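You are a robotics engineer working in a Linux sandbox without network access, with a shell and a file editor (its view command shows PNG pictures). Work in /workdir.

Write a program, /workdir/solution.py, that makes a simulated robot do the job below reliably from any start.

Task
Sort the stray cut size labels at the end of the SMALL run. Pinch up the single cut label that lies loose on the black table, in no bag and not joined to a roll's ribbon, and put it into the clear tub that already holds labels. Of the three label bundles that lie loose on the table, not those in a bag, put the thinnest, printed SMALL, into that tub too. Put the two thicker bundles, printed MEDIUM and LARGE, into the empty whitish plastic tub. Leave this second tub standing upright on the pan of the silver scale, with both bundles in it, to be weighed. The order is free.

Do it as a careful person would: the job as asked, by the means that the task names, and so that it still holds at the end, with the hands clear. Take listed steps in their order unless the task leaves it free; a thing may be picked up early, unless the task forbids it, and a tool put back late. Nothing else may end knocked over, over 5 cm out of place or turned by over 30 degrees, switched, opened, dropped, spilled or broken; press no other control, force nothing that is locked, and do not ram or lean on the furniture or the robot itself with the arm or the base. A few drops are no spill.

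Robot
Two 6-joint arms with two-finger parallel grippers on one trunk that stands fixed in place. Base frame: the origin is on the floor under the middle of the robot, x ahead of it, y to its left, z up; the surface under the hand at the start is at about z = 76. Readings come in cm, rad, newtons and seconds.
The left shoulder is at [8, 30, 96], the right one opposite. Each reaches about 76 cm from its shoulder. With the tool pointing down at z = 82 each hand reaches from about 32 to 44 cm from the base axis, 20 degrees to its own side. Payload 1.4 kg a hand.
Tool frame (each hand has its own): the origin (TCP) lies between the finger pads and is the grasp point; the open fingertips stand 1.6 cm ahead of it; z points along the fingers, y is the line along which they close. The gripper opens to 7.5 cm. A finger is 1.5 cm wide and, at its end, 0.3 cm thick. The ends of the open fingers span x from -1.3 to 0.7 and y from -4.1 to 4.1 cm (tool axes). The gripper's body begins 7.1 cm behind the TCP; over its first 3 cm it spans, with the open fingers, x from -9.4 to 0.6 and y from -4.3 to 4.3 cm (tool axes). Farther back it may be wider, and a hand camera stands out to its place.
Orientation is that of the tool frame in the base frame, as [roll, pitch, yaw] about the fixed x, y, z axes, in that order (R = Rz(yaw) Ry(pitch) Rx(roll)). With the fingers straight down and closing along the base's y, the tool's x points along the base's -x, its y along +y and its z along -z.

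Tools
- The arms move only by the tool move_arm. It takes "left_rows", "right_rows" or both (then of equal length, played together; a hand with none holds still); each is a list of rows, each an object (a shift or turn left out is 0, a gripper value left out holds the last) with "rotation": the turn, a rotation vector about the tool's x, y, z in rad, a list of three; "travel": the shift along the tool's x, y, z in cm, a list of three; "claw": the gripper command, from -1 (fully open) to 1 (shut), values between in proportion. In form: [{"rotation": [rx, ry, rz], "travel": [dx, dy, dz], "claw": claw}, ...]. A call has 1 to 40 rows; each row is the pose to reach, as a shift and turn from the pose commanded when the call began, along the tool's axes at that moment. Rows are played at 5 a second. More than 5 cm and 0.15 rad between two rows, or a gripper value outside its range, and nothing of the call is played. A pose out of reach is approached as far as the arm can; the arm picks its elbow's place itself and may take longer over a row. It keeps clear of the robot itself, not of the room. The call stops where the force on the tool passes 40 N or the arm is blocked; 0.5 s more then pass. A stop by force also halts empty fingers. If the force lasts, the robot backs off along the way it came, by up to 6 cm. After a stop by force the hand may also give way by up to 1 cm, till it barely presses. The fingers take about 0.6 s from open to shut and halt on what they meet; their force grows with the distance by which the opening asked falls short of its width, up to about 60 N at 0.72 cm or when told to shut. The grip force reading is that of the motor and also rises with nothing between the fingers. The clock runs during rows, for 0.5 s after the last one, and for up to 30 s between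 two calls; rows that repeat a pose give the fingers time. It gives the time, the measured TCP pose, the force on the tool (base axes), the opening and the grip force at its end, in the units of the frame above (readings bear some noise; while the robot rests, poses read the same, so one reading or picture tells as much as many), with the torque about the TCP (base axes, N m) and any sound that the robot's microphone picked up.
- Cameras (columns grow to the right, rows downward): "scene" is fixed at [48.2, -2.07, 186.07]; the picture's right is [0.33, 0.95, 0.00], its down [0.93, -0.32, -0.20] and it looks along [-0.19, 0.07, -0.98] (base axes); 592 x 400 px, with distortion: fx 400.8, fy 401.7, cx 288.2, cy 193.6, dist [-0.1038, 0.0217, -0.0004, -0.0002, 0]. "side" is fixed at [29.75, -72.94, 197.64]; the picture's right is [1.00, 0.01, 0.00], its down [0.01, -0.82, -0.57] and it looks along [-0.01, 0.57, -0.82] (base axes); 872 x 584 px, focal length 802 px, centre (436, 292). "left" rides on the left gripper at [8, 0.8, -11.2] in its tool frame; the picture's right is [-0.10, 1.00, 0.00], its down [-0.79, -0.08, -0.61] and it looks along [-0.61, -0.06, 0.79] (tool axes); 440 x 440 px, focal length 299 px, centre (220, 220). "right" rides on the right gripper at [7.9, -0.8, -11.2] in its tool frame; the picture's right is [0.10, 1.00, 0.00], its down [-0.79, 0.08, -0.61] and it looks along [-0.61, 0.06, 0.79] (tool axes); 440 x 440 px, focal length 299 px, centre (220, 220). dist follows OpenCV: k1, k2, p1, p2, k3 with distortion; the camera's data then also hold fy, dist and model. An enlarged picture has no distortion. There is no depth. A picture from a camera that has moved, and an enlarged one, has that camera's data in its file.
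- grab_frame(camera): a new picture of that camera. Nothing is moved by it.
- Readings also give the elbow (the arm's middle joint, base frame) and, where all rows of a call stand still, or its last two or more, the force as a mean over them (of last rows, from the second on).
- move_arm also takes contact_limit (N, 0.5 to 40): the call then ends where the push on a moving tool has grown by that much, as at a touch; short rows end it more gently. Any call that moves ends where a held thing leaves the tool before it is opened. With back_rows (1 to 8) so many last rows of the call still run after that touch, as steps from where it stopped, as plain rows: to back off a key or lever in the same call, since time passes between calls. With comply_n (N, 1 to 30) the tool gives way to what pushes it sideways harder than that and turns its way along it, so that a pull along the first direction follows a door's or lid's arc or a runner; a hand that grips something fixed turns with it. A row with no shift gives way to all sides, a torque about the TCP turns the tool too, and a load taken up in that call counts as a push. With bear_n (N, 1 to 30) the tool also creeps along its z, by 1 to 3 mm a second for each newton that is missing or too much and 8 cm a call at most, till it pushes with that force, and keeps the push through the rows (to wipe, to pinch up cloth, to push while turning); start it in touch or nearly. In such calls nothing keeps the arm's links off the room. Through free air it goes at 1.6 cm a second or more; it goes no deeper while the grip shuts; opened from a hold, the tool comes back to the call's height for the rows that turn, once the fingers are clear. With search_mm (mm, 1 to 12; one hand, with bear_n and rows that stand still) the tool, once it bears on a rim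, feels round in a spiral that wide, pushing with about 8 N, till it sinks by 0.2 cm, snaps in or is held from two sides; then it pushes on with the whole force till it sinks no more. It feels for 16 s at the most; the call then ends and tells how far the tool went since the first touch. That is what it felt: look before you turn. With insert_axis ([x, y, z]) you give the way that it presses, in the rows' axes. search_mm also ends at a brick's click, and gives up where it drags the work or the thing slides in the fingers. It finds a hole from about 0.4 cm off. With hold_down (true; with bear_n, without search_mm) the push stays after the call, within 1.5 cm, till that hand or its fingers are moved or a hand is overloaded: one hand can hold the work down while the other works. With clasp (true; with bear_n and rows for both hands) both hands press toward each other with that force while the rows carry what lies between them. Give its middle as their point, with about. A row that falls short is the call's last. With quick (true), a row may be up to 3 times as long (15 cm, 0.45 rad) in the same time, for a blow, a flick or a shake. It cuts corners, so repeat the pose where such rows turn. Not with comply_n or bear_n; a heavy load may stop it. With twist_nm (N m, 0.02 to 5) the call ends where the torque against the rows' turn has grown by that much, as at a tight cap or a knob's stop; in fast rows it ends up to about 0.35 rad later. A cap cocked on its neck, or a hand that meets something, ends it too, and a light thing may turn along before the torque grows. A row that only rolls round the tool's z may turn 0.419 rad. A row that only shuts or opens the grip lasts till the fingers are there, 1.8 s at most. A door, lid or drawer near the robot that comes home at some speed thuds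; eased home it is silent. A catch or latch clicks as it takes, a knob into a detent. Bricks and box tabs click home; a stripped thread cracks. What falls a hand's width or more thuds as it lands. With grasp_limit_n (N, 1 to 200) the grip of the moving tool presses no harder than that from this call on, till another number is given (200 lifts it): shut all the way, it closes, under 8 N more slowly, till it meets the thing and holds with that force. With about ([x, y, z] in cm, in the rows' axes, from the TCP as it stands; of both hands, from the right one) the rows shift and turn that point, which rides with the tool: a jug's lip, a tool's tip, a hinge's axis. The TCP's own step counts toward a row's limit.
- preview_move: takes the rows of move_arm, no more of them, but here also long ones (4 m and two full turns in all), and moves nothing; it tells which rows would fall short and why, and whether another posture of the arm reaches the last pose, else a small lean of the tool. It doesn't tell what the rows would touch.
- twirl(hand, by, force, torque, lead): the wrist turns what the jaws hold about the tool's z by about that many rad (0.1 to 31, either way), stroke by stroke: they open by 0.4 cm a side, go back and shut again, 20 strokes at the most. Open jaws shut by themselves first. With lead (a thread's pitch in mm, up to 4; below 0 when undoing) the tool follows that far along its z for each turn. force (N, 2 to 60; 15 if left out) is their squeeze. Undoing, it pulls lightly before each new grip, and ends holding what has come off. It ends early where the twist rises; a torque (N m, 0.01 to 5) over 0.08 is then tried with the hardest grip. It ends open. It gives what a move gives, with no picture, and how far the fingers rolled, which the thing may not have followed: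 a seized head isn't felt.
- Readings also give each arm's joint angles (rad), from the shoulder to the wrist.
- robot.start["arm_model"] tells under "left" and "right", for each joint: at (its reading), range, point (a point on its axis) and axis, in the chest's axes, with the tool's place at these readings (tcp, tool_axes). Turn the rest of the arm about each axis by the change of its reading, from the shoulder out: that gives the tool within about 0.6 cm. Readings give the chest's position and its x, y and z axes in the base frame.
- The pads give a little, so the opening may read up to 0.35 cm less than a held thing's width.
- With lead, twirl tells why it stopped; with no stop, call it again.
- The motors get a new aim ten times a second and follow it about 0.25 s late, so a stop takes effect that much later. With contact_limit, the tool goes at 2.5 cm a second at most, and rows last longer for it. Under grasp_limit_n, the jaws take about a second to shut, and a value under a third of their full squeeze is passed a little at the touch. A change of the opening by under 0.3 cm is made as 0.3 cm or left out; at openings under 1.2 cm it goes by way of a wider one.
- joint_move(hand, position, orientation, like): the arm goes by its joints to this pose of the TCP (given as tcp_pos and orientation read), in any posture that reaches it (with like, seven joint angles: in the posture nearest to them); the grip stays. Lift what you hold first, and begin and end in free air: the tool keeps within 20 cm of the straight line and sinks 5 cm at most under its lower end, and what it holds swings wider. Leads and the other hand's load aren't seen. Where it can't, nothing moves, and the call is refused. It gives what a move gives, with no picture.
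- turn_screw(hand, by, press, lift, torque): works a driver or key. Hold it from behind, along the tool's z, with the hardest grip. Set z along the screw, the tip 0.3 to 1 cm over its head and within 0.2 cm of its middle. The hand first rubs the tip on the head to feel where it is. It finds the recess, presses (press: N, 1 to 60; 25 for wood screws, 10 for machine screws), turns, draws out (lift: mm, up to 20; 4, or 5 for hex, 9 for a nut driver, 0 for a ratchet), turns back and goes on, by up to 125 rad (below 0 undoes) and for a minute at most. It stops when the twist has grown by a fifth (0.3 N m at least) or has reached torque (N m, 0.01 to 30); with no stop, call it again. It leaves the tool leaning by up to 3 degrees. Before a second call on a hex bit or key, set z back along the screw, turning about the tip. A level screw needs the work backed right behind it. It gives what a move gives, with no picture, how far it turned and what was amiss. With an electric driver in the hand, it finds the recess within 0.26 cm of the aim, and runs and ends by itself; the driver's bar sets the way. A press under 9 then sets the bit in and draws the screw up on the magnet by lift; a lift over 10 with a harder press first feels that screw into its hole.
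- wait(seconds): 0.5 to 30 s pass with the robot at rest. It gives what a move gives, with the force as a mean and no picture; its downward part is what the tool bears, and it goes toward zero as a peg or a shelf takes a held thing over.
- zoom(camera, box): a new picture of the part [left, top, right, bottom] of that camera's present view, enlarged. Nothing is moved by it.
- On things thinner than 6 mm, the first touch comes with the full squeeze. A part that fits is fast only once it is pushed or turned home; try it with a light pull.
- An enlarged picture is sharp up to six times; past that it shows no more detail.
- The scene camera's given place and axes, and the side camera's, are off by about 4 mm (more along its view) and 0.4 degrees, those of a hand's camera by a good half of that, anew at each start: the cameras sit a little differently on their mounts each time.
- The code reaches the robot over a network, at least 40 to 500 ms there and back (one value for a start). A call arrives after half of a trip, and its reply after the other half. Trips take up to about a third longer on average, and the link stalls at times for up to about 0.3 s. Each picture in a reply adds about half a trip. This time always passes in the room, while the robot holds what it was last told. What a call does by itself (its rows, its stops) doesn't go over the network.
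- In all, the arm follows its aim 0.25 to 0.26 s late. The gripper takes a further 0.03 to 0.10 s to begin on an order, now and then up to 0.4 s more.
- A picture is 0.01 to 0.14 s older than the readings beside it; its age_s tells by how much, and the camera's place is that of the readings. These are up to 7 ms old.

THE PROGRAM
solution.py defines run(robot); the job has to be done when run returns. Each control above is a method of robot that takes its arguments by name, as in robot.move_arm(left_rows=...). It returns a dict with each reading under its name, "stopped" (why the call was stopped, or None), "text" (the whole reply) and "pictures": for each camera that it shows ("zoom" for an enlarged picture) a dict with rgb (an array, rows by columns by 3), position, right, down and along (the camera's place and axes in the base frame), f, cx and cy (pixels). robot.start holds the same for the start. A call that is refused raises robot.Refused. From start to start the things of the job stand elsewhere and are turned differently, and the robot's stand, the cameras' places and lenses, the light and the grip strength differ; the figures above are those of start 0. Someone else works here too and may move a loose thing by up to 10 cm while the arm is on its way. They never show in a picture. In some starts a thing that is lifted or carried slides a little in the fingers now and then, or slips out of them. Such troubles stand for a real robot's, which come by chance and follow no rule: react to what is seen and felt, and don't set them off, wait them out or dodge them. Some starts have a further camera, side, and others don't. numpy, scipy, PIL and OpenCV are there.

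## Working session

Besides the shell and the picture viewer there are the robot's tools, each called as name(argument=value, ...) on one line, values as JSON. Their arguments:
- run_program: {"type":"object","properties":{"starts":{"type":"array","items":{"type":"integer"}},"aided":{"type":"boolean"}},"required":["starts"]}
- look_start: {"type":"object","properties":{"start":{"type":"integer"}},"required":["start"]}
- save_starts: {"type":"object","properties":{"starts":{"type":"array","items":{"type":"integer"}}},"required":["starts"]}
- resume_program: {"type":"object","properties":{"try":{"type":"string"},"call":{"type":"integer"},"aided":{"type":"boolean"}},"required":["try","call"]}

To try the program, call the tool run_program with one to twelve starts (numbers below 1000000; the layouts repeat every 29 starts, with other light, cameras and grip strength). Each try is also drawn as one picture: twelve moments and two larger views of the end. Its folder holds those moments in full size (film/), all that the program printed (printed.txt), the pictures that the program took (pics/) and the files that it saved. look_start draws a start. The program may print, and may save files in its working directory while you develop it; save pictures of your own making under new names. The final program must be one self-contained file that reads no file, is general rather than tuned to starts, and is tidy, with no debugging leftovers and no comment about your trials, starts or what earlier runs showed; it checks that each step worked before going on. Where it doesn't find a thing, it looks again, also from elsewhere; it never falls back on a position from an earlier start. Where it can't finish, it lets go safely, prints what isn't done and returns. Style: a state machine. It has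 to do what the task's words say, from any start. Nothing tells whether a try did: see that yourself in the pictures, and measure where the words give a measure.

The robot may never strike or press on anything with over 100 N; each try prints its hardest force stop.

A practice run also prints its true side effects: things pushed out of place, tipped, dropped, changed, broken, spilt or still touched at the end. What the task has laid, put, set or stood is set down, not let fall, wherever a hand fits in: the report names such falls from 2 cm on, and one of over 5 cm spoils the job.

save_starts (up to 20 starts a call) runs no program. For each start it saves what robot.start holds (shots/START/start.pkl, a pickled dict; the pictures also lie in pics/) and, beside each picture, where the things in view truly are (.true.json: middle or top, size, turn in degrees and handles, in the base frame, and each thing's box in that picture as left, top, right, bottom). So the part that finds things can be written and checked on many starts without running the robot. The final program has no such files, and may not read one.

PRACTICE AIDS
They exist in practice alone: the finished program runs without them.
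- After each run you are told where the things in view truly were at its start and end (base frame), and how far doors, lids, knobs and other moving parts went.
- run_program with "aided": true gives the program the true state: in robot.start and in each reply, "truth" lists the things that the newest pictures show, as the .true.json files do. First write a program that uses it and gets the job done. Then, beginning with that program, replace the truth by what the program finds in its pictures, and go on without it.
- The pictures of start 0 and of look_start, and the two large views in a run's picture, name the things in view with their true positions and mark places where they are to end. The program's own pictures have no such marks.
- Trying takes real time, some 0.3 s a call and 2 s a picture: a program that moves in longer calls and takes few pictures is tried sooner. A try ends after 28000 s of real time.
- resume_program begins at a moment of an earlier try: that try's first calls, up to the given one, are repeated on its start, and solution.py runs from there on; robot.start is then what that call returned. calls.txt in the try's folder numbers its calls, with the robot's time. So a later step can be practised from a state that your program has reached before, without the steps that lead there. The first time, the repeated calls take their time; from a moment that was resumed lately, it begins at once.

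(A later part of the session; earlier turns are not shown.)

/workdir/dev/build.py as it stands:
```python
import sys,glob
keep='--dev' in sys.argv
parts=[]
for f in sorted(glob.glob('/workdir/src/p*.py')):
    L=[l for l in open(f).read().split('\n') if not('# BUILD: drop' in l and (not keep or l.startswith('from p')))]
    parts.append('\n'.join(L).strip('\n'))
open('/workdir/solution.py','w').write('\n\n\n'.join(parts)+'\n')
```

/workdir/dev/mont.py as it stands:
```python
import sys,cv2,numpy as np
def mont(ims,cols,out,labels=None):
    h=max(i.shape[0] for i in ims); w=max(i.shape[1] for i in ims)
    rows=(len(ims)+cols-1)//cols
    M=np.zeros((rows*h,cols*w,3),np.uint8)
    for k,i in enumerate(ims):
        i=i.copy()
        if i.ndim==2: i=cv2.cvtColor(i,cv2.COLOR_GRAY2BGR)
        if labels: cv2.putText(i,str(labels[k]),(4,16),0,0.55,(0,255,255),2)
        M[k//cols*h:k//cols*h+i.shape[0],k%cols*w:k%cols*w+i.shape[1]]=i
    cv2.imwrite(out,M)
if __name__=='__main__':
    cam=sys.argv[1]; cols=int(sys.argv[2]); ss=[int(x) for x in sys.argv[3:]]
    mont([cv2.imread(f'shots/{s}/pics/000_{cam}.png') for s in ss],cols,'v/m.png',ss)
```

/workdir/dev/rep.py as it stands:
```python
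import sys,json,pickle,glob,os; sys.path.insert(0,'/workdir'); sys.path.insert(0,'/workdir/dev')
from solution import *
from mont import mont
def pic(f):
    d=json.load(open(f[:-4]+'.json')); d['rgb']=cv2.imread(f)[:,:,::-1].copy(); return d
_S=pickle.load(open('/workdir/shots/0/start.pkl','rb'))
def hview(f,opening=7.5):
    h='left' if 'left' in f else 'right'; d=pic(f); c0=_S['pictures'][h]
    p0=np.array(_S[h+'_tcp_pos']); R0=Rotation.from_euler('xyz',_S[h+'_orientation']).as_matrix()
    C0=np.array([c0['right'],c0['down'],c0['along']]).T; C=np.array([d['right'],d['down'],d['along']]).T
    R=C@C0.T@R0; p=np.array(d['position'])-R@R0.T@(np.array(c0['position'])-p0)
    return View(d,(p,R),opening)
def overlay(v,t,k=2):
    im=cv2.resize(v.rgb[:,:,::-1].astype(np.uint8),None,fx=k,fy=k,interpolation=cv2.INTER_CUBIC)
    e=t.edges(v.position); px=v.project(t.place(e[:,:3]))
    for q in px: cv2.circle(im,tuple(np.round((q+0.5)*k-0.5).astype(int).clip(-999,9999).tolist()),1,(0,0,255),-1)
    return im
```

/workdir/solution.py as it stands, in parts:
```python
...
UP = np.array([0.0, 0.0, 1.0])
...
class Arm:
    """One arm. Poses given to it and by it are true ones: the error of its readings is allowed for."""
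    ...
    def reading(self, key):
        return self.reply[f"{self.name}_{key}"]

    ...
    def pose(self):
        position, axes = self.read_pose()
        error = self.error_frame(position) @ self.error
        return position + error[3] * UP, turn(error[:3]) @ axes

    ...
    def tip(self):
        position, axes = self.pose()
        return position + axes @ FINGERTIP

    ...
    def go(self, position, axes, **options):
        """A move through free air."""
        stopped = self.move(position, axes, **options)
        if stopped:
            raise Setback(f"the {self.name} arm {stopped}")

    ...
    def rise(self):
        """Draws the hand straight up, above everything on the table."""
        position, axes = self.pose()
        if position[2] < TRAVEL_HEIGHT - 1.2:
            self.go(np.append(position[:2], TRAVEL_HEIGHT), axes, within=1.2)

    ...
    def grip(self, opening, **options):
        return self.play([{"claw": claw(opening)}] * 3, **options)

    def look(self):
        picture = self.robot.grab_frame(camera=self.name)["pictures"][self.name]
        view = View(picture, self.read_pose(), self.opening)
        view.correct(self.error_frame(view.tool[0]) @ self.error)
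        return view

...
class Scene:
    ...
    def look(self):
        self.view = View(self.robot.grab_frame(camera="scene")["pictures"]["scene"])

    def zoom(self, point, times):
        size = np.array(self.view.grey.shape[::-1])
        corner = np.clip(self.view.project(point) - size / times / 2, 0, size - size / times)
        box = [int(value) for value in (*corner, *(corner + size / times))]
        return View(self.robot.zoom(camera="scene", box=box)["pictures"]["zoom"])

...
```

run_program(starts=[0,1,2,3,5,6], aided=true)

```text
start 0: the program ran to its end; ended at 302 s after 220 calls; force stops 0; side effects: none; picture: runs/011_start0/film.png
truly, at the start (base frame, cm): single cut label middle [27.5, -25.0, 76.0], its own corners [[26.4, -21.9, 76.0], [24.2, -24.6, 76.0], [28.6, -28.1, 76.1], [30.8, -25.3, 76.0]], 100% lying open; label tub middle [47.3, -24.2, 81.9], turned -90.0 degrees; bundle of 100 SMALL labels middle [28.1, 8.4, 76.8], turned 79.0 degrees; bundle of 150 MEDIUM labels middle [26.4, 24.4, 77.2], turned 43.0 degrees; spare tub middle [40.1, 14.6, 81.9], turned 90.0 degrees; bundle of 200 LARGE labels middle [36.2, 30.1, 77.6], turned -140.0 degrees; kitchen scale pan top [59.0, 21.8, 77.8], turned 0.0 degrees; fourth label of the ribbon middle [38.1, -30.7, 80.9], its own corners [[36.0, -28.7, 80.1], [35.5, -32.2, 80.1], [40.3, -32.8, 80.3], [40.8, -29.3, 80.3]], 99% lying open; label roll middle [38.1, -30.7, 78.7], turned -97.0 degrees; end label of the ribbon middle [30.0, -29.7, 76.0], its own corners [[33.0, -28.4, 76.0], [32.6, -31.8, 76.0], [27.0, -31.1, 76.0], [27.4, -27.7, 76.0]], 100% lying open; second label of the ribbon middle [35.6, -30.4, 76.0], its own corners [[38.6, -29.1, 76.0], [38.2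, -32.5, 76.0], [32.6, -31.8, 76.0], [33.1, -28.4, 76.0]], 100% lying open; care label middle [33.1, -39.8, 76.7], its own corners [[30.1, -38.4, 76.6], [30.4, -41.8, 76.6], [36.0, -41.2, 76.4], [35.6, -37.7, 76.3]], 100% lying open; care label middle [36.2, -38.0, 76.2], its own corners [[39.5, -38.6, 76.0], [38.3, -35.4, 76.1], [33.0, -37.2, 76.1], [34.2, -40.5, 76.2]], 100% lying open; size label middle [33.0, -39.9, 76.3], its own corners [[29.8, -39.2, 76.7], [30.9, -42.5, 76.5], [36.3, -40.6, 76.3], [35.1, -37.3, 76.2]], 100% lying open; brand label middle [34.3, -39.7, 76.1], its own corners [[33.5, -42.9, 76.1], [36.8, -41.9, 76.0], [35.2, -36.5, 76.1], [31.9, -37.5, 76.1]], 100% lying open; size label middle [36.1, -39.8, 76.5], its own corners [[33.0, -38.4, 77.1], [33.4, -41.9, 76.8], [39.1, -41.2, 76.5], [38.7, -37.7, 76.6]], 100% lying open
truly, at the end (base frame, cm): single cut label middle [47.6, -22.4, 76.8], its own corners [[44.4, -21.5, 76.8], [45.4, -24.9, 76.6], [50.7, -23.3, 76.9], [49.7, -19.9, 76.8]], 100% lying open; label tub middle [47.5, -24.0, 81.9], turned -89.0 degrees; bundle of 100 SMALL labels middle [46.9, -24.3, 77.5], turned -87.0 degrees; bundle of 150 MEDIUM labels middle [59.2, 21.9, 82.6], turned 56.0 degrees; spare tub middle [59.8, 22.0, 83.7], turned 85.0 degrees; bundle of 200 LARGE labels middle [60.2, 21.3, 79.8], turned -124.0 degrees; kitchen scale pan top [59.0, 21.8, 77.8], turned 0.0 degrees; concrete weight middle [38.2, 56.1, 78.6], turned -90.0 degrees; brand label middle [33.9, -42.9, 76.1], its own corners [[33.4, -39.6, 76.0], [30.7, -41.9, 76.1], [34.4, -46.1, 76.1], [37.0, -43.9, 76.1]], 100% lying open; care label middle [33.1, -39.8, 76.7], its own corners [[30.1, -38.4, 76.6], [30.4, -41.8, 76.6], [36.0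, -41.2, 76.4], [35.6, -37.7, 76.3]], 100% lying open; care label middle [36.8, -47.0, 76.2], its own corners [[37.6, -50.2, 76.3], [40.1, -47.7, 76.3], [36.1, -43.7, 76.0], [33.6, -46.2, 76.1]], 100% lying open; size label middle [35.0, -41.7, 76.8], its own corners [[34.2, -44.8, 76.7], [37.5, -43.7, 76.4], [35.8, -38.4, 77.2], [32.5, -39.5, 77.4]], 100% lying open; size label middle [33.0, -39.9, 76.3], its own corners [[29.8, -39.2, 76.7], [30.9, -42.5, 76.5], [36.3, -40.6, 76.3], [35.1, -37.3, 76.2]], 100% lying open; care label middle [35.3, -42.3, 76.2], its own corners [[33.2, -39.7, 76.2], [32.0, -43.0, 76.2], [37.3, -44.9, 76.2], [38.5, -41.6, 76.2]], 100% lying open; care label middle [38.9, -48.2, 76.2], its own corners [[41.5, -50.2, 76.0], [41.9, -46.8, 76.1], [36.3, -46.0, 76.0], [35.9, -49.6, 76.2]], 100% lying open; care label middle [37.6, -43.6, 76.4], its own corners [[40.4, -45.3, 76.4], [40.3, -41.8, 76.6], [34.7, -42.0, 76.3], [34.8, -45.5, 76.1]], 100% lying open
truly, parts that move: kitchen scale tare button slides from 0 (shut) to 2 (open) mm: -0 at the start, -0 to -0 on the way, -0 at the end; top thread box lid turns from 0 (shut) to 150 (open) degrees: -0 at the start, -0 to -0 on the way, -0 at the end

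start 1: the program ran to its end; ended at 250 s after 230 calls; force stops 0; side effects: none; picture: runs/011_start1/film.png
truly, at the start (base frame, cm): single cut label middle [32.5, -25.0, 76.0], its own corners [[31.4, -21.9, 76.0], [29.2, -24.6, 76.0], [33.6, -28.1, 76.1], [35.8, -25.3, 76.0]], 100% lying open; label tub middle [52.3, -24.2, 81.9], turned -90.0 degrees; bundle of 100 SMALL labels middle [31.2, 7.1, 76.8], turned 136.0 degrees; bundle of 150 MEDIUM labels middle [31.9, 15.5, 77.2], turned 23.0 degrees; spare tub middle [47.0, 17.0, 81.9], turned -90.0 degrees; bundle of 200 LARGE labels middle [39.9, 29.5, 77.6], turned 87.0 degrees; kitchen scale pan top [64.0, 21.8, 77.8], turned 0.0 degrees; fourth label of the ribbon middle [43.1, -30.7, 80.9], its own corners [[41.0, -28.7, 80.1], [40.5, -32.2, 80.1], [45.3, -32.8, 80.3], [45.8, -29.3, 80.3]], 99% lying open; label roll middle [43.1, -30.7, 78.7], turned -97.0 degrees; third label of the ribbon middle [45.2, -31.0, 77.8], its own corners [[45.8, -29.3, 80.3], [45.4, -32.8, 80.3], [43.2, -32.5, 76.0], [43.7, -29.1, 76.0]], 54% lying open; second label of the ribbon middle [40.6, -30.4, 76.0], its own corners [[43.6, -29.1, 76.0], [43.2, -32.5, 76.0], [37.6, -31.8, 76.0], [38.1, -28.4, 76.0]], 100% lying open; end label of the ribbon middle [35.0, -29.7, 76.0], its own corners [[38.0, -28.4, 76.0], [37.6, -31.8, 76.0], [32.0, -31.1, 76.0], [32.4, -27.7, 76.0]], 100% lying open; care label middle [41.2, -38.0, 76.2], its own corners [[44.5, -38.6, 76.0], [43.3, -35.4, 76.1], [38.0, -37.2, 76.1], [39.2, -40.5, 76.2]], 100% lying open; brand label middle [45.1, -36.6, 76.1], its own corners [[48.3, -37.3, 76.1], [47.2, -34.0, 76.1], [41.8, -35.8, 76.2], [43.0, -39.1, 76.2]], 100%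 lying open; care label middle [38.1, -39.8, 76.7], its own corners [[35.1, -38.4, 76.6], [35.4, -41.8, 76.6], [41.0, -41.2, 76.4], [40.6, -37.7, 76.3]], 100% lying open; brand label middle [44.2, -38.8, 76.7], its own corners [[43.4, -35.5, 76.3], [41.0, -38.0, 76.4], [44.9, -42.0, 76.8], [47.4, -39.5, 77.0]], 100% lying open
truly, at the end (base frame, cm): single cut label middle [54.4, -24.2, 76.7], its own corners [[51.4, -22.8, 76.7], [51.9, -26.3, 76.5], [57.4, -25.5, 76.6], [56.9, -22.0, 76.7]], 100% lying open; label tub middle [53.4, -24.0, 81.9], turned -86.0 degrees; bundle of 100 SMALL labels middle [52.9, -24.2, 77.5], turned 98.0 degrees; bundle of 150 MEDIUM labels middle [64.2, 21.5, 79.4], turned 64.0 degrees; spare tub middle [64.7, 21.3, 83.7], turned -97.0 degrees; bundle of 200 LARGE labels middle [64.0, 21.4, 82.2], turned 66.0 degrees; kitchen scale pan top [64.0, 21.8, 77.8], turned 0.0 degrees; concrete weight middle [43.2, 56.1, 78.6], turned -90.0 degrees; brand label middle [38.9, -42.9, 76.1], its own corners [[38.4, -39.6, 76.0], [35.7, -41.9, 76.1], [39.4, -46.1, 76.1], [42.0, -43.9, 76.1]], 100% lying open; care label middle [38.1, -39.8, 76.7], its own corners [[35.1, -38.4, 76.6], [35.4, -41.8, 76.6], [41.0, -41.2, 76.4], [40.6, -37.7, 76.3]], 100% lying open; size label middle [38.0, -39.9, 76.3], its own corners [[34.8, -39.2, 76.7], [35.9, -42.5, 76.5], [41.3, -40.6, 76.3], [40.1, -37.3, 76.2]], 100% lying open; size label middle [40.0, -41.7, 76.8], its own corners [[39.2, -44.8, 76.7], [42.5, -43.7, 76.4], [40.8, -38.4, 77.2], [37.5, -39.5, 77.4]], 100% lying open; care label middle [41.8, -47.0, 76.2], its own corners [[42.6, -50.2, 76.3], [45.1, -47.7, 76.3], [41.1, -43.7, 76.0], [38.6, -46.2, 76.1]], 100% lying open; care label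 middle [40.3, -42.3, 76.2], its own corners [[38.2, -39.7, 76.2], [37.0, -43.0, 76.2], [42.3, -44.9, 76.2], [43.5, -41.6, 76.2]], 100% lying open; brand label middle [39.3, -39.7, 76.1], its own corners [[38.5, -42.9, 76.1], [41.8, -41.9, 76.0], [40.2, -36.5, 76.1], [36.9, -37.5, 76.1]], 100% lying open; care label middle [43.9, -48.2, 76.2], its own corners [[46.5, -50.2, 76.0], [46.9, -46.8, 76.1], [41.3, -46.0, 76.0], [40.9, -49.6, 76.2]], 100% lying open
truly, parts that move: kitchen scale tare button slides from 0 (shut) to 2 (open) mm: -0 at the start, -0 to -0 on the way, -0 at the end; top thread box lid turns from 0 (shut) to 150 (open) degrees: -0 at the start, -0 to -0 on the way, -0 at the end
LARGE: it is not where it was

start 2: the program ran to its end; ended at 316 s after 262 calls; force stops 0; side effects: none; picture: runs/011_start2/film.png
truly, at the start (base frame, cm): single cut label middle [32.5, -25.0, 76.0], its own corners [[31.4, -21.9, 76.0], [29.2, -24.6, 76.0], [33.6, -28.1, 76.1], [35.8, -25.3, 76.0]], 100% lying open; label tub middle [52.3, -24.2, 81.9], turned -90.0 degrees; bundle of 100 SMALL labels middle [34.0, 6.0, 76.8], turned -90.0 degrees; bundle of 150 MEDIUM labels middle [35.1, 14.6, 77.2], turned 180.0 degrees; spare tub middle [47.0, 17.0, 81.9], turned -90.0 degrees; bundle of 200 LARGE labels middle [36.6, 33.5, 77.6], turned 145.0 degrees; kitchen scale pan top [64.0, 21.8, 77.8], turned 0.0 degrees; fourth label of the ribbon middle [43.1, -30.7, 80.9], its own corners [[41.0, -28.7, 80.1], [40.5, -32.2, 80.1], [45.3, -32.8, 80.3], [45.8, -29.3, 80.3]], 99% lying open; label roll middle [43.1, -30.7, 78.7], turned -97.0 degrees; third label of the ribbon middle [45.2, -31.0, 77.8], its own corners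 [[45.8, -29.3, 80.3], [45.4, -32.8, 80.3], [43.2, -32.5, 76.0], [43.7, -29.1, 76.0]], 54% lying open; second label of the ribbon middle [40.6, -30.4, 76.0], its own corners [[43.6, -29.1, 76.0], [43.2, -32.5, 76.0], [37.6, -31.8, 76.0], [38.1, -28.4, 76.0]], 100% lying open; end label of the ribbon middle [35.0, -29.7, 76.0], its own corners [[38.0, -28.4, 76.0], [37.6, -31.8, 76.0], [32.0, -31.1, 76.0], [32.4, -27.7, 76.0]], 100% lying open; care label middle [41.2, -38.0, 76.2], its own corners [[44.5, -38.6, 76.0], [43.3, -35.4, 76.1], [38.0, -37.2, 76.1], [39.2, -40.5, 76.2]], 100% lying open; brand label middle [45.1, -36.6, 76.1], its own corners [[48.3, -37.3, 76.1], [47.2, -34.0, 76.1], [41.8, -35.8, 76.2], [43.0, -39.1, 76.2]], 100% lying open; care label middle [38.1, -39.8, 76.7], its own corners [[35.1, -38.4, 76.6], [35.4, -41.8, 76.6], [41.0, -41.2, 76.4], [40.6, -37.7, 76.3]], 100% lying open; brand label middle [44.2, -38.8, 76.7], its own corners [[43.4, -35.5, 76.3], [41.0, -38.0, 76.4], [44.9, -42.0, 76.8], [47.4, -39.5, 77.0]], 100% lying open
truly, at the end (base frame, cm): single cut label middle [54.9, -23.7, 77.1], its own corners [[52.3, -22.3, 76.8], [53.2, -25.7, 76.6], [57.4, -24.9, 76.7], [56.5, -22.7, 78.9]], 86% lying open; label tub middle [53.2, -24.2, 81.9], turned -96.0 degrees; bundle of 100 SMALL labels middle [52.2, -24.2, 77.6], turned -80.0 degrees; bundle of 150 MEDIUM labels middle [62.4, 18.4, 79.9], turned -14.0 degrees; spare tub middle [64.1, 21.0, 83.7], turned -96.0 degrees; bundle of 200 LARGE labels middle [64.9, 23.2, 79.8], turned 82.0 degrees; kitchen scale pan top [64.0, 21.8, 77.8], turned 0.0 degrees; concrete weight middle [43.2, 56.1, 78.6], turned -90.0 degrees; brand label middle [38.9, -42.9, 76.1], its own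 corners [[38.4, -39.6, 76.0], [35.7, -41.9, 76.1], [39.4, -46.1, 76.1], [42.0, -43.9, 76.1]], 100% lying open; care label middle [38.1, -39.8, 76.7], its own corners [[35.1, -38.4, 76.6], [35.4, -41.8, 76.6], [41.0, -41.2, 76.4], [40.6, -37.7, 76.3]], 100% lying open; size label middle [38.0, -39.9, 76.3], its own corners [[34.8, -39.2, 76.7], [35.9, -42.5, 76.5], [41.3, -40.6, 76.3], [40.1, -37.3, 76.2]], 100% lying open; size label middle [40.0, -41.7, 76.8], its own corners [[39.2, -44.8, 76.7], [42.5, -43.7, 76.4], [40.8, -38.4, 77.2], [37.5, -39.5, 77.4]], 100% lying open; care label middle [41.8, -47.0, 76.2], its own corners [[42.6, -50.2, 76.3], [45.1, -47.7, 76.3], [41.1, -43.7, 76.0], [38.6, -46.2, 76.1]], 100% lying open; care label middle [40.3, -42.3, 76.2], its own corners [[38.2, -39.7, 76.2], [37.0, -43.0, 76.2], [42.3, -44.9, 76.2], [43.5, -41.6, 76.2]], 100% lying open; brand label middle [39.3, -39.7, 76.1], its own corners [[38.5, -42.9, 76.1], [41.8, -41.9, 76.0], [40.2, -36.5, 76.1], [36.9, -37.5, 76.1]], 100% lying open; care label middle [43.9, -48.2, 76.2], its own corners [[46.5, -50.2, 76.0], [46.9, -46.8, 76.1], [41.3, -46.0, 76.0], [40.9, -49.6, 76.2]], 100% lying open
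truly, parts that move: kitchen scale tare button slides from 0 (shut) to 2 (open) mm: -0 at the start, -0 to -0 on the way, -0 at the end; top thread box lid turns from 0 (shut) to 150 (open) degrees: -0 at the start, -0 to -0 on the way, -0 at the end
LARGE: the tub is not where it was
SMALL: the fingers met something

start 3: the program ran to its end; ended at 290 s after 223 calls; force stops 0; side effects: none; picture: runs/011_start3/film.png
truly, at the start (base frame, cm): single cut label middle [27.5, -20.0, 76.0], its own corners [[26.4, -16.9, 76.0], [24.2, -19.6, 76.0], [28.6, -23.1, 76.1], [30.8, -20.3, 76.0]], 100% lying open; label tub middle [47.3, -19.2, 81.9], turned -90.0 degrees; bundle of 100 SMALL labels middle [27.4, 13.6, 76.8], turned 92.0 degrees; bundle of 150 MEDIUM labels middle [27.4, 20.3, 77.2], turned 175.0 degrees; spare tub middle [40.7, 23.6, 81.9], turned -93.0 degrees; bundle of 200 LARGE labels middle [32.5, 35.7, 77.6], turned 41.0 degrees; kitchen scale pan top [59.0, 26.8, 77.8], turned 0.0 degrees; fourth label of the ribbon middle [38.1, -25.7, 80.9], its own corners [[36.0, -23.7, 80.1], [35.5, -27.2, 80.1], [40.3, -27.8, 80.3], [40.8, -24.3, 80.3]], 99% lying open; label roll middle [38.1, -25.7, 78.7], turned -97.0 degrees; brand label middle [39.5, -34.2, 76.9], its own corners [[37.5, -36.9, 76.8], [40.9, -37.1, 77.0], [41.3, -31.5, 76.5], [37.8, -31.3, 76.3]], 100% lying open; brand label middle [39.2, -33.8, 76.7], its own corners [[38.4, -30.5, 76.3], [36.0, -33.0, 76.4], [39.9, -37.0, 76.8], [42.4, -34.5, 77.0]], 100% lying open; care label middle [42.6, -32.3, 76.5], its own corners [[43.7, -35.4, 76.8], [45.9, -32.6, 76.5], [41.5, -29.2, 76.4], [39.3, -31.8, 76.2]], 100% lying open; size label middle [41.2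, -32.9, 76.4], its own corners [[42.0, -29.7, 76.3], [38.7, -30.8, 76.1], [40.3, -36.1, 76.4], [43.7, -35.0, 76.7]], 100% lying open; brand label middle [40.1, -31.6, 76.1], its own corners [[43.3, -32.3, 76.1], [42.2, -29.0, 76.1], [36.8, -30.8, 76.2], [38.0, -34.1, 76.2]], 100% lying open; brand label middle [42.7, -34.8, 77.1], its own corners [[39.7, -33.6, 77.2], [40.3, -37.1, 77.1], [45.8, -36.0, 76.6], [45.2, -32.6, 76.9]], 100% lying open; care label middle [40.9, -35.2, 76.7], its own corners [[43.7, -33.5, 76.7], [40.6, -31.9, 76.5], [38.1, -37.0, 76.5], [41.2, -38.5, 76.7]], 100% lying open
truly, at the end (base frame, cm): single cut label middle [49.4, -19.2, 76.7], its own corners [[46.4, -18.0, 76.7], [47.0, -21.4, 76.5], [52.4, -20.5, 76.6], [51.8, -17.0, 76.8]], 100% lying open; label tub middle [48.4, -19.0, 81.9], turned -94.0 degrees; bundle of 100 SMALL labels middle [49.2, -19.1, 77.5], turned 12.0 degrees; bundle of 150 MEDIUM labels middle [27.4, 20.3, 77.2], turned 175.0 degrees; spare tub middle [48.6, 33.8, 83.4], turned -100.0 degrees; bundle of 200 LARGE labels middle [47.1, 33.2, 78.9], turned 64.0 degrees; kitchen scale pan top [59.0, 26.8, 77.8], turned 0.0 degrees; concrete weight middle [38.2, 61.1, 78.6], turned -90.0 degrees; care label middle [36.8, -42.0, 76.2], its own corners [[37.6, -45.2, 76.3], [40.1, -42.7, 76.3], [36.1, -38.7, 76.0], [33.6, -41.2, 76.1]], 100% lying open; brand label middle [33.9, -37.9, 76.1], its own corners [[33.4, -34.6, 76.0], [30.7, -36.9, 76.1], [34.4, -41.1, 76.1], [37.0, -38.9, 76.1]], 100% lying open; care label middle [38.9, -43.2, 76.2], its own corners [[41.5, -45.2, 76.0], [41.9, -41.8, 76.1], [36.3, -41.0, 76.0], [35.9, -44.6, 76.2]], 100% lying open; size label middle [35.0, -36.7, 76.8], its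 own corners [[34.2, -39.8, 76.7], [37.5, -38.7, 76.4], [35.8, -33.4, 77.2], [32.5, -34.5, 77.4]], 100% lying open; care label middle [33.1, -34.8, 76.7], its own corners [[30.1, -33.4, 76.6], [30.4, -36.8, 76.6], [36.0, -36.2, 76.4], [35.6, -32.7, 76.3]], 100% lying open; size label middle [33.0, -34.9, 76.3], its own corners [[29.8, -34.2, 76.7], [30.9, -37.5, 76.5], [36.3, -35.6, 76.3], [35.1, -32.3, 76.2]], 100% lying open; care label middle [37.6, -38.6, 76.4], its own corners [[40.4, -40.3, 76.4], [40.3, -36.8, 76.6], [34.7, -37.0, 76.3], [34.8, -40.5, 76.1]], 100% lying open; care label middle [39.1, -40.0, 76.4], its own corners [[36.8, -42.4, 76.5], [40.2, -43.1, 76.5], [41.4, -37.6, 76.6], [38.0, -36.9, 76.4]], 100% lying open
truly, parts that move: kitchen scale tare button slides from 0 (shut) to 2 (open) mm: -0 at the start, -0 to -0 on the way, -0 at the end; top thread box lid turns from 0 (shut) to 150 (open) degrees: -0 at the start, -0 to -0 on the way, -0 at the end; middle thread box lid turns from 0 (shut) to 150 (open) degrees: -0 at the start, -0 to -0 on the way, -0 at the end; bottom thread box lid turns from 0 (shut) to 150 (open) degrees: -0 at the start, -0 to -0 on the way, -0 at the end
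MEDIUM: the tub is not where it was
MEDIUM: it is not where it was
MEDIUM: it is not where it was

start 5: the program ran to its end; ended at 302 s after 238 calls; force stops 0; side effects: none; picture: runs/011_start5/film.png
truly, at the start (base frame, cm): single cut label middle [32.5, -20.0, 76.0], its own corners [[31.4, -16.9, 76.0], [29.2, -19.6, 76.0], [33.6, -23.1, 76.1], [35.8, -20.3, 76.0]], 100% lying open; label tub middle [52.3, -19.2, 81.9], turned -90.0 degrees; bundle of 100 SMALL labels middle [34.0, 11.0, 76.8], turned -90.0 degrees; bundle of 150 MEDIUM labels middle [31.3, 21.1, 77.2], turned 72.0 degrees; spare tub middle [46.9, 25.7, 81.9], turned 92.0 degrees; bundle of 200 LARGE labels middle [35.2, 28.8, 77.6], turned 17.0 degrees; kitchen scale pan top [64.0, 26.8, 77.8], turned 0.0 degrees; fourth label of the ribbon middle [43.1, -25.7, 80.9], its own corners [[41.0, -23.7, 80.1], [40.5, -27.2, 80.1], [45.3, -27.8, 80.3], [45.8, -24.3, 80.3]], 99% lying open; label roll middle [43.1, -25.7, 78.7], turned -97.0 degrees; third label of the ribbon middle [45.2, -26.0, 77.8], its own corners [[45.8, -24.3, 80.3], [45.4, -27.8, 80.3], [43.2, -27.5, 76.0], [43.7, -24.1, 76.0]], 54% lying open; care label middle [38.1, -34.8, 76.7], its own corners [[35.1, -33.4, 76.6], [35.4, -36.8, 76.6], [41.0, -36.2, 76.4], [40.6, -32.7, 76.3]], 100% lying open; care label middle [41.2, -33.0, 76.2], its own corners [[44.5, -33.6, 76.0], [43.3, -30.4, 76.1], [38.0, -32.2, 76.1], [39.2, -35.5, 76.2]], 100% lying open; size label middle [41.1, -34.8, 76.5], its own corners [[38.0, -33.4, 77.1], [38.4, -36.9, 76.8], [44.1, -36.2, 76.5], [43.7, -32.7, 76.6]], 100% lying open; second label of the ribbon middle [40.6, -25.4, 76.0], its own corners [[43.6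, -24.1, 76.0], [43.2, -27.5, 76.0], [37.6, -26.8, 76.0], [38.1, -23.4, 76.0]], 100% lying open; brand label middle [44.5, -34.2, 76.9], its own corners [[42.5, -36.9, 76.8], [45.9, -37.1, 77.0], [46.3, -31.5, 76.5], [42.8, -31.3, 76.3]], 100% lying open; brand label middle [44.2, -33.8, 76.7], its own corners [[43.4, -30.5, 76.3], [41.0, -33.0, 76.4], [44.9, -37.0, 76.8], [47.4, -34.5, 77.0]], 100% lying open
truly, at the end (base frame, cm): single cut label middle [32.5, -20.0, 76.0], its own corners [[31.4, -16.9, 76.0], [29.2, -19.6, 76.0], [33.6, -23.1, 76.1], [35.8, -20.3, 76.0]], 100% lying open; label tub middle [52.6, -19.4, 81.9], turned -91.0 degrees; bundle of 100 SMALL labels middle [51.8, -19.9, 77.4], turned -76.0 degrees; bundle of 150 MEDIUM labels middle [64.3, 26.9, 79.4], turned 80.0 degrees; spare tub middle [64.4, 27.2, 83.7], turned 87.0 degrees; bundle of 200 LARGE labels middle [35.2, 28.8, 77.6], turned 17.0 degrees; kitchen scale pan top [64.0, 26.8, 77.8], turned 0.0 degrees; concrete weight middle [43.2, 61.1, 78.6], turned -90.0 degrees; care label middle [41.8, -42.0, 76.2], its own corners [[42.6, -45.2, 76.3], [45.1, -42.7, 76.3], [41.1, -38.7, 76.0], [38.6, -41.2, 76.1]], 100% lying open; brand label middle [38.9, -37.9, 76.1], its own corners [[38.4, -34.6, 76.0], [35.7, -36.9, 76.1], [39.4, -41.1, 76.1], [42.0, -38.9, 76.1]], 100% lying open; care label middle [38.1, -34.8, 76.7], its own corners [[35.1, -33.4, 76.6], [35.4, -36.8, 76.6], [41.0, -36.2, 76.4], [40.6, -32.7, 76.3]], 100% lying open; size label middle [40.0, -36.7, 76.8], its own corners [[39.2, -39.8, 76.7], [42.5, -38.7, 76.4], [40.8, -33.4, 77.2], [37.5, -34.5, 77.4]], 100% lying open; care label middle [43.9, -43.2, 76.2], its own corners [[46.5, -45.2, 76.0], [46.9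, -41.8, 76.1], [41.3, -41.0, 76.0], [40.9, -44.6, 76.2]], 100% lying open; care label middle [40.3, -37.3, 76.2], its own corners [[38.2, -34.7, 76.2], [37.0, -38.0, 76.2], [42.3, -39.9, 76.2], [43.5, -36.6, 76.2]], 100% lying open; care label middle [42.6, -38.6, 76.4], its own corners [[45.4, -40.3, 76.4], [45.3, -36.8, 76.6], [39.7, -37.0, 76.3], [39.8, -40.5, 76.1]], 100% lying open; care label middle [44.1, -40.0, 76.4], its own corners [[41.8, -42.4, 76.5], [45.2, -43.1, 76.5], [46.4, -37.6, 76.6], [43.0, -36.9, 76.4]], 100% lying open
truly, parts that move: kitchen scale tare button slides from 0 (shut) to 2 (open) mm: -0 at the start, -0 to -0 on the way, -0 at the end; top thread box lid turns from 0 (shut) to 150 (open) degrees: -0 at the start, -0 to -0 on the way, -0 at the end
label: the tub is not where it was
label: the tub is not where it was
label: the tub is not where it was
LARGE: not found
LARGE: not found
LARGE: not found

start 6: the program ran to its end; ended at 244 s after 225 calls; force stops 0; side effects: none; picture: runs/011_start6/film.png
truly, at the start (base frame, cm): single cut label middle [32.5, -30.0, 76.0], its own corners [[31.4, -26.9, 76.0], [29.2, -29.6, 76.0], [33.6, -33.1, 76.1], [35.8, -30.3, 76.0]], 100% lying open; label tub middle [52.3, -29.2, 81.9], turned -90.0 degrees; bundle of 100 SMALL labels middle [31.7, 2.2, 76.8], turned -73.0 degrees; bundle of 150 MEDIUM labels middle [31.8, 11.3, 77.2], turned 5.0 degrees; spare tub middle [47.0, 12.0, 81.9], turned -90.0 degrees; bundle of 200 LARGE labels middle [35.1, 18.2, 77.6], turned -111.0 degrees; kitchen scale pan top [64.0, 16.8, 77.8], turned 0.0 degrees; fourth label of the ribbon middle [43.1, -35.7, 80.9], its own corners [[41.0, -33.7, 80.1],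 [40.5, -37.2, 80.1], [45.3, -37.8, 80.3], [45.8, -34.3, 80.3]], 99% lying open; label roll middle [43.1, -35.7, 78.7], turned -97.0 degrees; third label of the ribbon middle [45.2, -36.0, 77.8], its own corners [[45.8, -34.3, 80.3], [45.4, -37.8, 80.3], [43.2, -37.5, 76.0], [43.7, -34.1, 76.0]], 54% lying open; second label of the ribbon middle [40.6, -35.4, 76.0], its own corners [[43.6, -34.1, 76.0], [43.2, -37.5, 76.0], [37.6, -36.8, 76.0], [38.1, -33.4, 76.0]], 100% lying open; end label of the ribbon middle [35.0, -34.7, 76.0], its own corners [[38.0, -33.4, 76.0], [37.6, -36.8, 76.0], [32.0, -36.1, 76.0], [32.4, -32.7, 76.0]], 100% lying open; brand label middle [43.3, -21.4, 77.1], its own corners [[40.2, -20.6, 76.3], [41.4, -23.9, 76.1], [46.4, -22.2, 77.9], [45.2, -18.9, 78.2]], 100% lying open; brand label middle [41.6, -20.7, 76.7], its own corners [[44.5, -22.0, 77.1], [43.9, -18.7, 77.8], [38.6, -19.3, 76.1], [39.1, -22.8, 76.0]], 100% lying open; brand label middle [41.8, -20.4, 76.8], its own corners [[43.6, -23.2, 76.9], [45.0, -20.1, 77.8], [40.1, -17.5, 76.7], [38.6, -20.6, 76.1]], 100% lying open; size label middle [49.7, -30.1, 76.5], its own corners [[50.2, -26.9, 76.6], [47.0, -28.2, 76.5], [49.2, -33.4, 76.5], [52.4, -32.0, 76.5]], 100% lying open
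truly, at the end (base frame, cm): single cut label middle [54.0, -29.1, 76.7], its own corners [[51.4, -27.1, 76.7], [51.1, -30.6, 76.6], [56.6, -31.1, 76.6], [56.9, -27.7, 76.7]], 100% lying open; label tub middle [52.9, -28.9, 81.9], turned -86.0 degrees; bundle of 100 SMALL labels middle [52.2, -28.8, 77.6], turned -87.0 degrees; bundle of 150 MEDIUM labels middle [63.5, 17.3, 79.4], turned 67.0 degrees; spare tub middle [64.5, 17.0, 83.7], turned -91.0 degrees; bundle of 200 LARGE labels middle [35.1, 18.2, 77.6], turned -111.0 degrees; kitchen scale pan top [64.0, 16.8, 77.8], turned 0.0 degrees; care label middle [38.1, -44.8, 76.7], its own corners [[35.1, -43.4, 76.6], [35.4, -46.8, 76.6], [41.0, -46.2, 76.4], [40.6, -42.7, 76.3]], 100% lying open; brand label middle [38.9, -47.9, 76.1], its own corners [[38.4, -44.6, 76.0], [35.7, -46.9, 76.1], [39.4, -51.1, 76.1], [42.0, -48.9, 76.1]], 100% lying open; size label middle [38.0, -44.9, 76.3], its own corners [[34.8, -44.2, 76.7], [35.9, -47.5, 76.5], [41.3, -45.6, 76.3], [40.1, -42.3, 76.2]], 100% lying open; size label middle [40.0, -46.7, 76.8], its own corners [[39.2, -49.8, 76.7], [42.5, -48.7, 76.4], [40.8, -43.4, 77.2], [37.5, -44.5, 77.4]], 100% lying open; concrete weight middle [43.2, 51.1, 78.6], turned -90.0 degrees; care label middle [40.3, -47.3, 76.2], its own corners [[38.2, -44.7, 76.2], [37.0, -48.0, 76.2], [42.3, -49.9, 76.2], [43.5, -46.6, 76.2]], 100% lying open; brand label middle [39.3, -44.7, 76.1], its own corners [[38.5, -47.9, 76.1], [41.8, -46.9, 76.0], [40.2, -41.5, 76.1], [36.9, -42.5, 76.1]], 100% lying open; care label middle [41.8, -52.0, 76.2], its own corners [[42.6, -55.2, 76.3], [45.1, -52.7, 76.3], [41.1, -48.7, 76.0], [38.6, -51.2, 76.1]], 100% lying open; size label middle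 [41.1, -44.8, 76.5], its own corners [[38.0, -43.4, 77.1], [38.4, -46.9, 76.8], [44.1, -46.2, 76.5], [43.7, -42.7, 76.6]], 100% lying open
truly, parts that move: kitchen scale tare button slides from 0 (shut) to 2 (open) mm: -0 at the start, -0 to -0 on the way, -0 at the end; top thread box lid turns from 0 (shut) to 150 (open) degrees: -0 at the start, -0 to -0 on the way, -0 at the end
LARGE: it is not where it was
LARGE: it is not where it was
LARGE: it is not where it was
```

```bash
cd /workdir; for s in 2 3 5 6; do echo "== $s"; grep -B3 SETBACK runs/011_start$s/log.txt | grep -v "^--" | cut -c1-150 | head -24; done; grep "stack" runs/011_start5/log.txt | head -5;  grep -A12 "^lift_tub" runs/011_start3/log.txt | cut -c1-200
```

```text
== 2
deposit ['LARGE'] 97.6 6
  entry [-1.3  0.4 -7.6] [ 0.33 -0.1  -0.94] low 0.78
  rim [47.08 24.67] 0.44 0.79 [ 2.6  3.1 -0. ] -0.05 [42.8 19.1 94.8]
SETBACK LARGE the tub is not where it was
  see [34.37  6.44 -0.  ] 0.95 1.0 [ 0.3 -2.3 -0. ] 0.42 [33.9  6.1 93.1]
  see [ 3.425e+01  6.060e+00 -1.000e-02] 0.94 1.0 [ 0.2 -2.2 -0. ] 0.24 [34.3  6.7 82.2]
  see [ 3.433e+01  5.920e+00 -1.000e-02] 0.91 1.0 [ 0. -2. -0.] 0.11 [34.2  5.9 78.4]
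SETBACK SMALL the fingers met something
== 3
  stack label [ 37.8 -26.4] m 0.59 0.74 s 0.58 SMALL [0.87 0.32 0.32] red 0.01 dark 0.78
  merits {'MEDIUM': np.float64(2.447344951196154), 'LARGE': np.float64(2.2803169118681144), 'SMALL': np.float64(0.97842377358785)}
  rim [38.7  26.46] 0.54 0.49 [ 4.4 -4.7  0. ] -0.09 [35.5 24.5 94.3]
SETBACK MEDIUM the tub is not where it was
grasp_bundle ['MEDIUM'] 92.8 8
  grasp [0.   0.17 0.12 0.   6.4 ]
  see [27.96 23.7   4.63] 0.82 0.83 [ 4.2 -5.   0. ] -0.15 [25.4 23.  93.4]
SETBACK MEDIUM it is not where it was
grasp_bundle ['MEDIUM'] 107.7 11
  grasp [0.   0.17 0.12 0.   6.4 ]
  see [27.88 23.29  4.63] 0.83 0.92 [ 3.9 -5.   0. ] 0.56 [25.1 23.7 93.6]
SETBACK MEDIUM it is not where it was
== 5
  stack MEDIUM [31.6 21.6] m 0.82 0.77 s 0.91 MEDIUM [0.45 0.79 0.32] red 0.31 dark 0.76
  stack label [ 32.8 -19.6] m 0.80 0.82 s 0.99 SMALL [0.86 0.26 0.31] red 0.00 dark 0.92
  rim [ 49.63 -19.4 ] 0.48 0.57 [ 1.5  3.2 -0. ] 0.42 [ 48.3 -20.2  95.2]
SETBACK label the tub is not where it was
  stack MEDIUM [31.6 21.6] m 0.82 0.77 s 0.91 MEDIUM [0.46 0.79 0.32] red 0.31 dark 0.76
  stack label [ 32.8 -19.6] m 0.80 0.82 s 1.00 SMALL [0.86 0.26 0.31] red 0.00 dark 0.92
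  rim [ 49.41 -19.71] 0.51 0.57 [ 0.8  3.9 -0. ] 0.53 [ 48.3 -20.4  94.5]
SETBACK label the tub is not where it was
  stack MEDIUM [31.6 21.6] m 0.82 0.77 s 0.90 MEDIUM [0.46 0.79 0.32] red 0.31 dark 0.76
  stack label [ 32.8 -19.6] m 0.80 0.82 s 0.99 SMALL [0.86 0.26 0.31] red 0.01 dark 0.92
  rim [ 49.53 -19.29] 0.49 0.57 [ 2.3  4.  -0. ] 0.68 [ 48.2 -20.2  94.4]
SETBACK label the tub is not where it was
  stack LARGE [35.2 30.2] m 0.94 0.93 s 0.52 LARGE [0.46 0.24 0.84] red 0.17 dark 0.92
  stack label [ 32.8 -19.6] m 0.81 0.82 s 0.99 SMALL [0.86 0.25 0.31] red 0.00 dark 0.92
  merits {}
SETBACK LARGE not found
  stack LARGE [35.2 30.2] m 0.94 0.93 s 0.52 LARGE [0.47 0.24 0.85] red 0.18 dark 0.92
  stack label [ 32.8 -19.6] m 0.80 0.82 s 0.99 SMALL [0.86 0.26 0.31] red 0.01 dark 0.92
  merits {}
SETBACK LARGE not found
  stack LARGE [35.2 30.2] m 0.94 0.93 s 0.52 LARGE [0.46 0.24 0.85] red 0.17 dark 0.92
  stack label [ 32.8 -19.6] m 0.81 0.82 s 0.99 SMALL [0.86 0.26 0.3 ] red 0.01 dark 0.92
  merits {}
SETBACK LARGE not found
== 6
  see [34.71 18.26  5.93] 0.9 1.0 [-0.2  2.1  0. ] -0.21 [28.5 25.6 93. ]
  see [34.75 18.    5.93] 0.7 0.99 [-0.1  1.9 -0. ] -0.2 [32.7 20.5 83.7]
  see [32.38 18.82  5.91] 0.61 0.57 [-0.   2.  -0.1] -0.19 [34.  18.7 79.7]
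SETBACK LARGE it is not where it was
  see [34.7  18.29  5.93] 0.87 1.0 [-0.1  2.1 -0.1] -0.23 [28.8 26.  93. ]
  see [34.77 18.01  5.93] 0.7 0.99 [-0.   1.9 -0.1] -0.22 [32.6 20.3 83.7]
  see [32.39 18.85  5.92] 0.61 0.55 [-0.   1.9 -0.1] -0.22 [34.2 18.8 79.8]
SETBACK LARGE it is not where it was
  see [34.8  18.27  5.92] 0.87 1.0 [-0.1  1.7 -0.1] -0.24 [28.6 25.9 93.2]
  see [34.78 18.04  5.93] 0.71 1.0 [-0.   1.7 -0.2] -0.24 [32.8 20.4 83.8]
  see [32.38 18.87  5.91] 0.61 0.57 [ 0.   1.8 -0.2] -0.2 [34.  18.9 79.8]
SETBACK LARGE it is not where it was
  stack SMALL [34.3 11.5] m 0.95 0.93 s 1.00 SMALL [0.89 0.28 0.32] red 0.29 dark 1.00
  stack LARGE [35.2 30.2] m 0.94 0.92 s 0.55 LARGE [0.46 0.24 0.84] red 0.17 dark 0.93
  stack MEDIUM [31.6 21.6] m 0.82 0.77 s 0.91 MEDIUM [0.45 0.79 0.32] red 0.31 dark 0.76
  stack label [ 32.8 -19.6] m 0.80 0.82 s 0.99 SMALL [0.86 0.26 0.31] red 0.00 dark 0.92
  stack SMALL [34.3 11.5] m 0.95 0.93 s 1.00 SMALL [0.89 0.28 0.33] red 0.30 dark 1.00
lift_tub ['tub'] 184.6 20
  carry [4.45 1.   0.31 0.  ]
  rim [40.96 24.02] 0.8 0.9 [-1.9 -5.6  0.2] 1.11 [35.7 24.7 94.6]
  rim [41.23 24.2 ] 0.8 0.73 [-2.8 -5.5  0.3] 0.92 [40.1 17.3 90.5]
  rim [41.26 24.33] 0.8 0.69 [-3.  -5.5  0.3] 0.98 [40.3 17.3 88.7]
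  rim [41.43 24.35] 0.8 0.5 [-2.9 -5.5  0.3] 0.91 [40.2 17.4 85. ]
  rim gripped 0.35 [40.24 17.51 84.91]
  over pan [ 6.83 -7.01] 0.18 0.35
   stop left [58.5 20.8 87.2] [-16.5, 3.6, -4.3] 0.35 stopped in row 3 (left hand): the force on the tool changed by as much as was asked; the commanded pose now lies on the row's line, as far along a
   stop left [58.5 20.8 86.7] [1.8, 0.4, 0.5] 0.35 stopped in row 2 (left hand): the force on the tool changed by as much as was asked; the commanded pose now lies on the row's line, as far along as t
  set 1.11 [7.5, -2.4, 4.4]
survey ['SMALL'] 225.9 21
  tub [ 47.  -19.1  87.8] 0.78 0.88 7.0
```

```bash
cd /workdir; grep -n -A1 -B1 "grab_frame" runs/011_start3/calls.txt | sed -n 1,0p; ls runs/011_start3/pics | grep png | tr '\n' ' ' | tail -c 700; python3 - <<'E'
import sys; sys.path.insert(0,'dev')
from rep import *
F=sorted(glob.glob('runs/011_start3/pics/*.png'))
L=[f for f in F if 'left' in f][-3:]
i=F.index(L[-1]); Z=F[i+1:i+3]
ims=[cv2.imread(f) for f in L+Z]+[cv2.imread(sorted(glob.glob('runs/011_start3/film/*.png'))[-1])]
mont([cv2.resize(i,None,fx=440/i.shape[0],fy=440/i.shape[0]) for i in ims],3,'v/m.png',[os.path.basename(f) for f in L+Z]+['end'])
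E
```

```text
4-4 8.9 s move_arm
30_zoom.png 134_left.png 136_left.png 138_left.png 142_left.png 145_left.png 148_left.png 150_left.png 153_left.png 157_left.png 162_scene.png 163_zoom.png 164_zoom.png 165_zoom.png 166_zoom.png 167_zoom.png 168_zoom.png 170_left.png 174_left.png 177_left.png 179_left.png 184_left.png 192_zoom.png 200_scene.png 201_zoom.png 202_zoom.png 203_zoom.png 204_zoom.png 205_zoom.png 206_zoom.png 207_zoom.png 208_zoom.png 209_zoom.png 210_zoom.png 214_right.png 217_right.png 220_right.png 223_right.png 228_right.png 231_right.png 233_right.png 237_right.png 240_right.png 244_scene.png 245_zoom.png 246_zoom.png 247_zoom.png 248_zoom.png 249_zoom.png 250_zoom.png 251_zoom.png 252_zoom.png 253_zoom.png 
```

View /workdir/v/m.png

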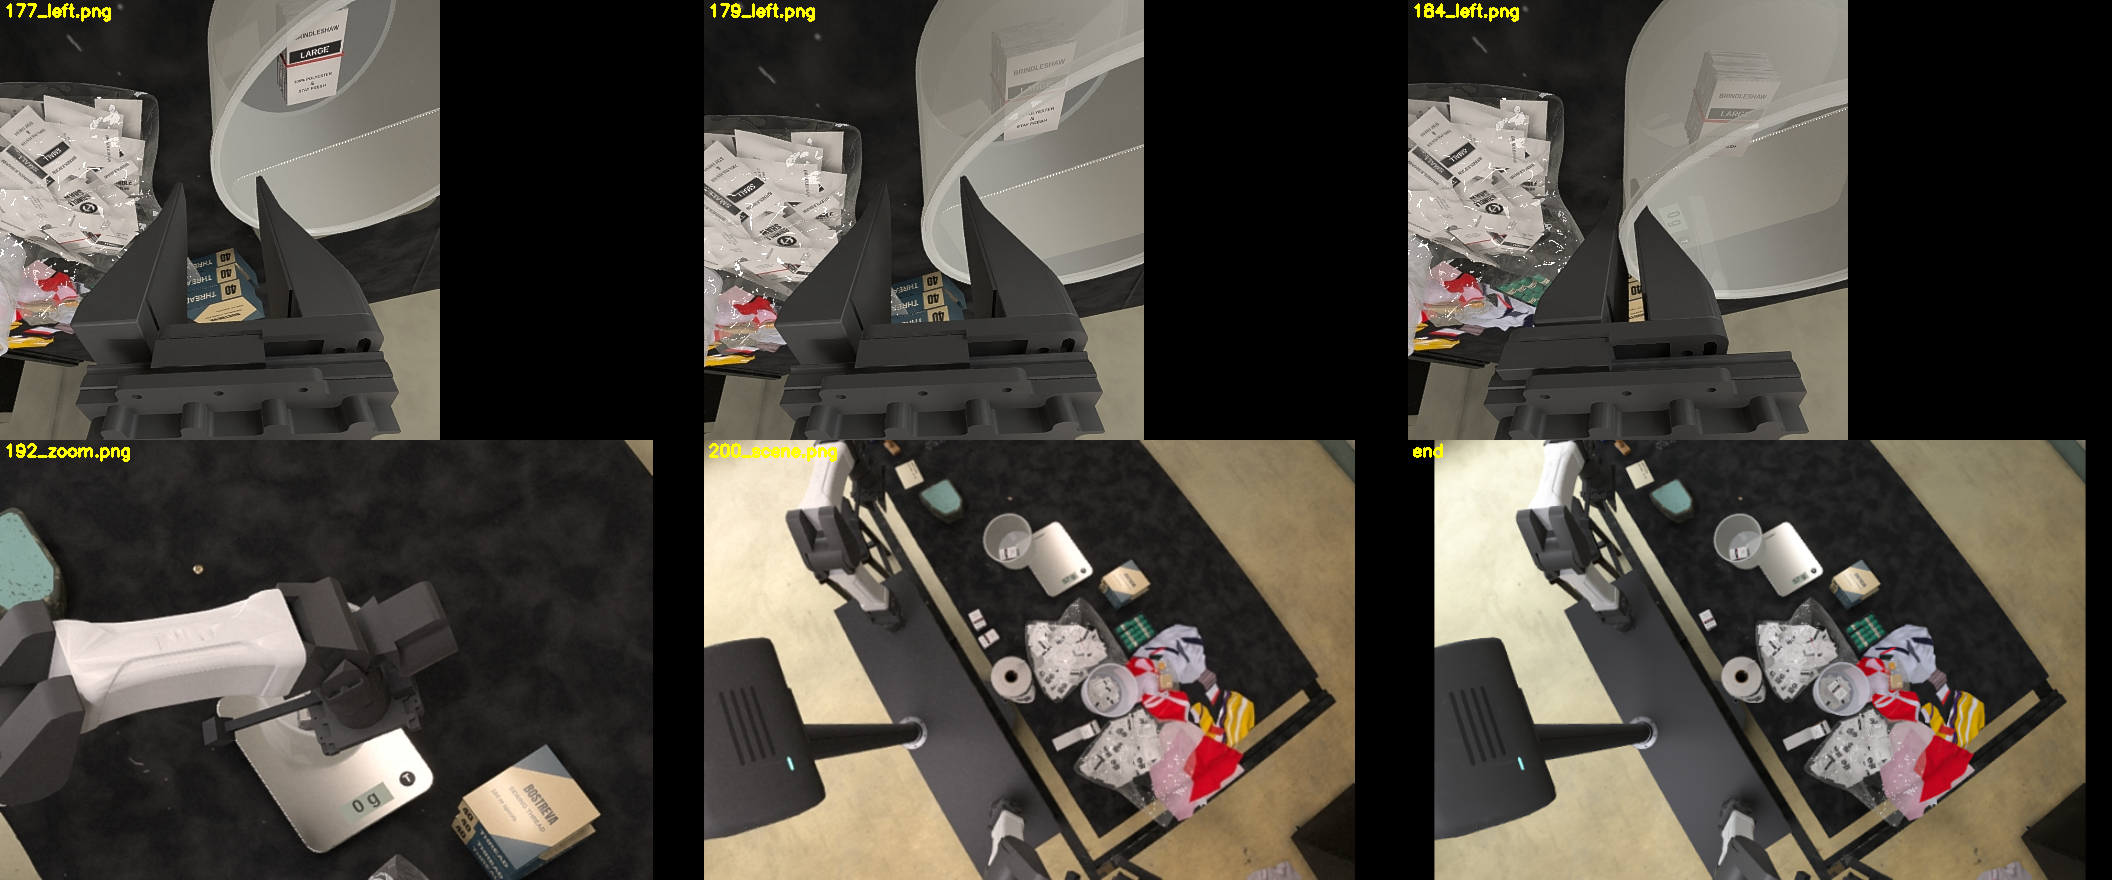

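```bash
cd /workdir; sed -n '184,200p' runs/011_start3/calls.txt | tr '\n' ';'; ls shots/3/pics; grep "stop left" runs/011_start3/log.txt | tail -1
python3 dev/build.py --dev; cat >> solution.py <<'E'

def run(robot):
    import pickle
    first=pickle.load(open('/workdir/shots/3/start.pkl','rb'))
    st=dict(first); st.update({k:v for k,v in robot.start.items() if k!='pictures'}); st['arm_model']=first['arm_model']
    class R: pass
    r=R(); r.start=st; r.move_arm=robot.move_arm; r.grab_frame=robot.grab_frame
    arm=Arm(r,'left'); arm.error=np.array([np.radians(-2.9),np.radians(-5.5),0.005,0.91])
    def show(t):
        print(t,arm.tip().round(1),arm.pose()[1][:,2].round(2),arm.opening,arm.reading('ft_force'),arm.reading('joint angles'))
        arm.look(); robot.zoom(camera='scene',box=[200,40,400,175])
    show('before')
    arm.grip(3.0); show('open')
    position, axes = arm.pose()
    arm.go(position + 5.5 * UP, axes, pace=1.2, within=1.0); show('up')
    arm.rise(); show('risen')
E
```

```text
184 243.1 s move_arm;185 244.4 s move_arm;186 244.7 s grab_frame;187 247.0 s move_arm;188 248.2 s move_arm;189 248.5 s grab_frame;190 250.2 s move_arm;191 251.3 s move_arm;192 251.6 s grab_frame;193 253.3 s move_arm;194 254.8 s move_arm;195 255.1 s grab_frame;196 258.0 s move_arm;197 259.3 s move_arm;198 263.1 s move_arm;199 263.3 s grab_frame;200 265.0 s move_arm;000_left.json
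000_left.png
000_left.true.json
000_right.json
000_right.png
000_right.true.json
000_scene.json
000_scene.png
000_scene.true.json
000_side.json
000_side.png
000_side.true.json
   stop left [58.5 20.8 86.7] [1.8, 0.4, 0.5] 0.35 stopped in row 2 (left hand): the force on the tool changed by as much as was asked; the commanded pose now lies on the row's line, as far along as the tool got
```

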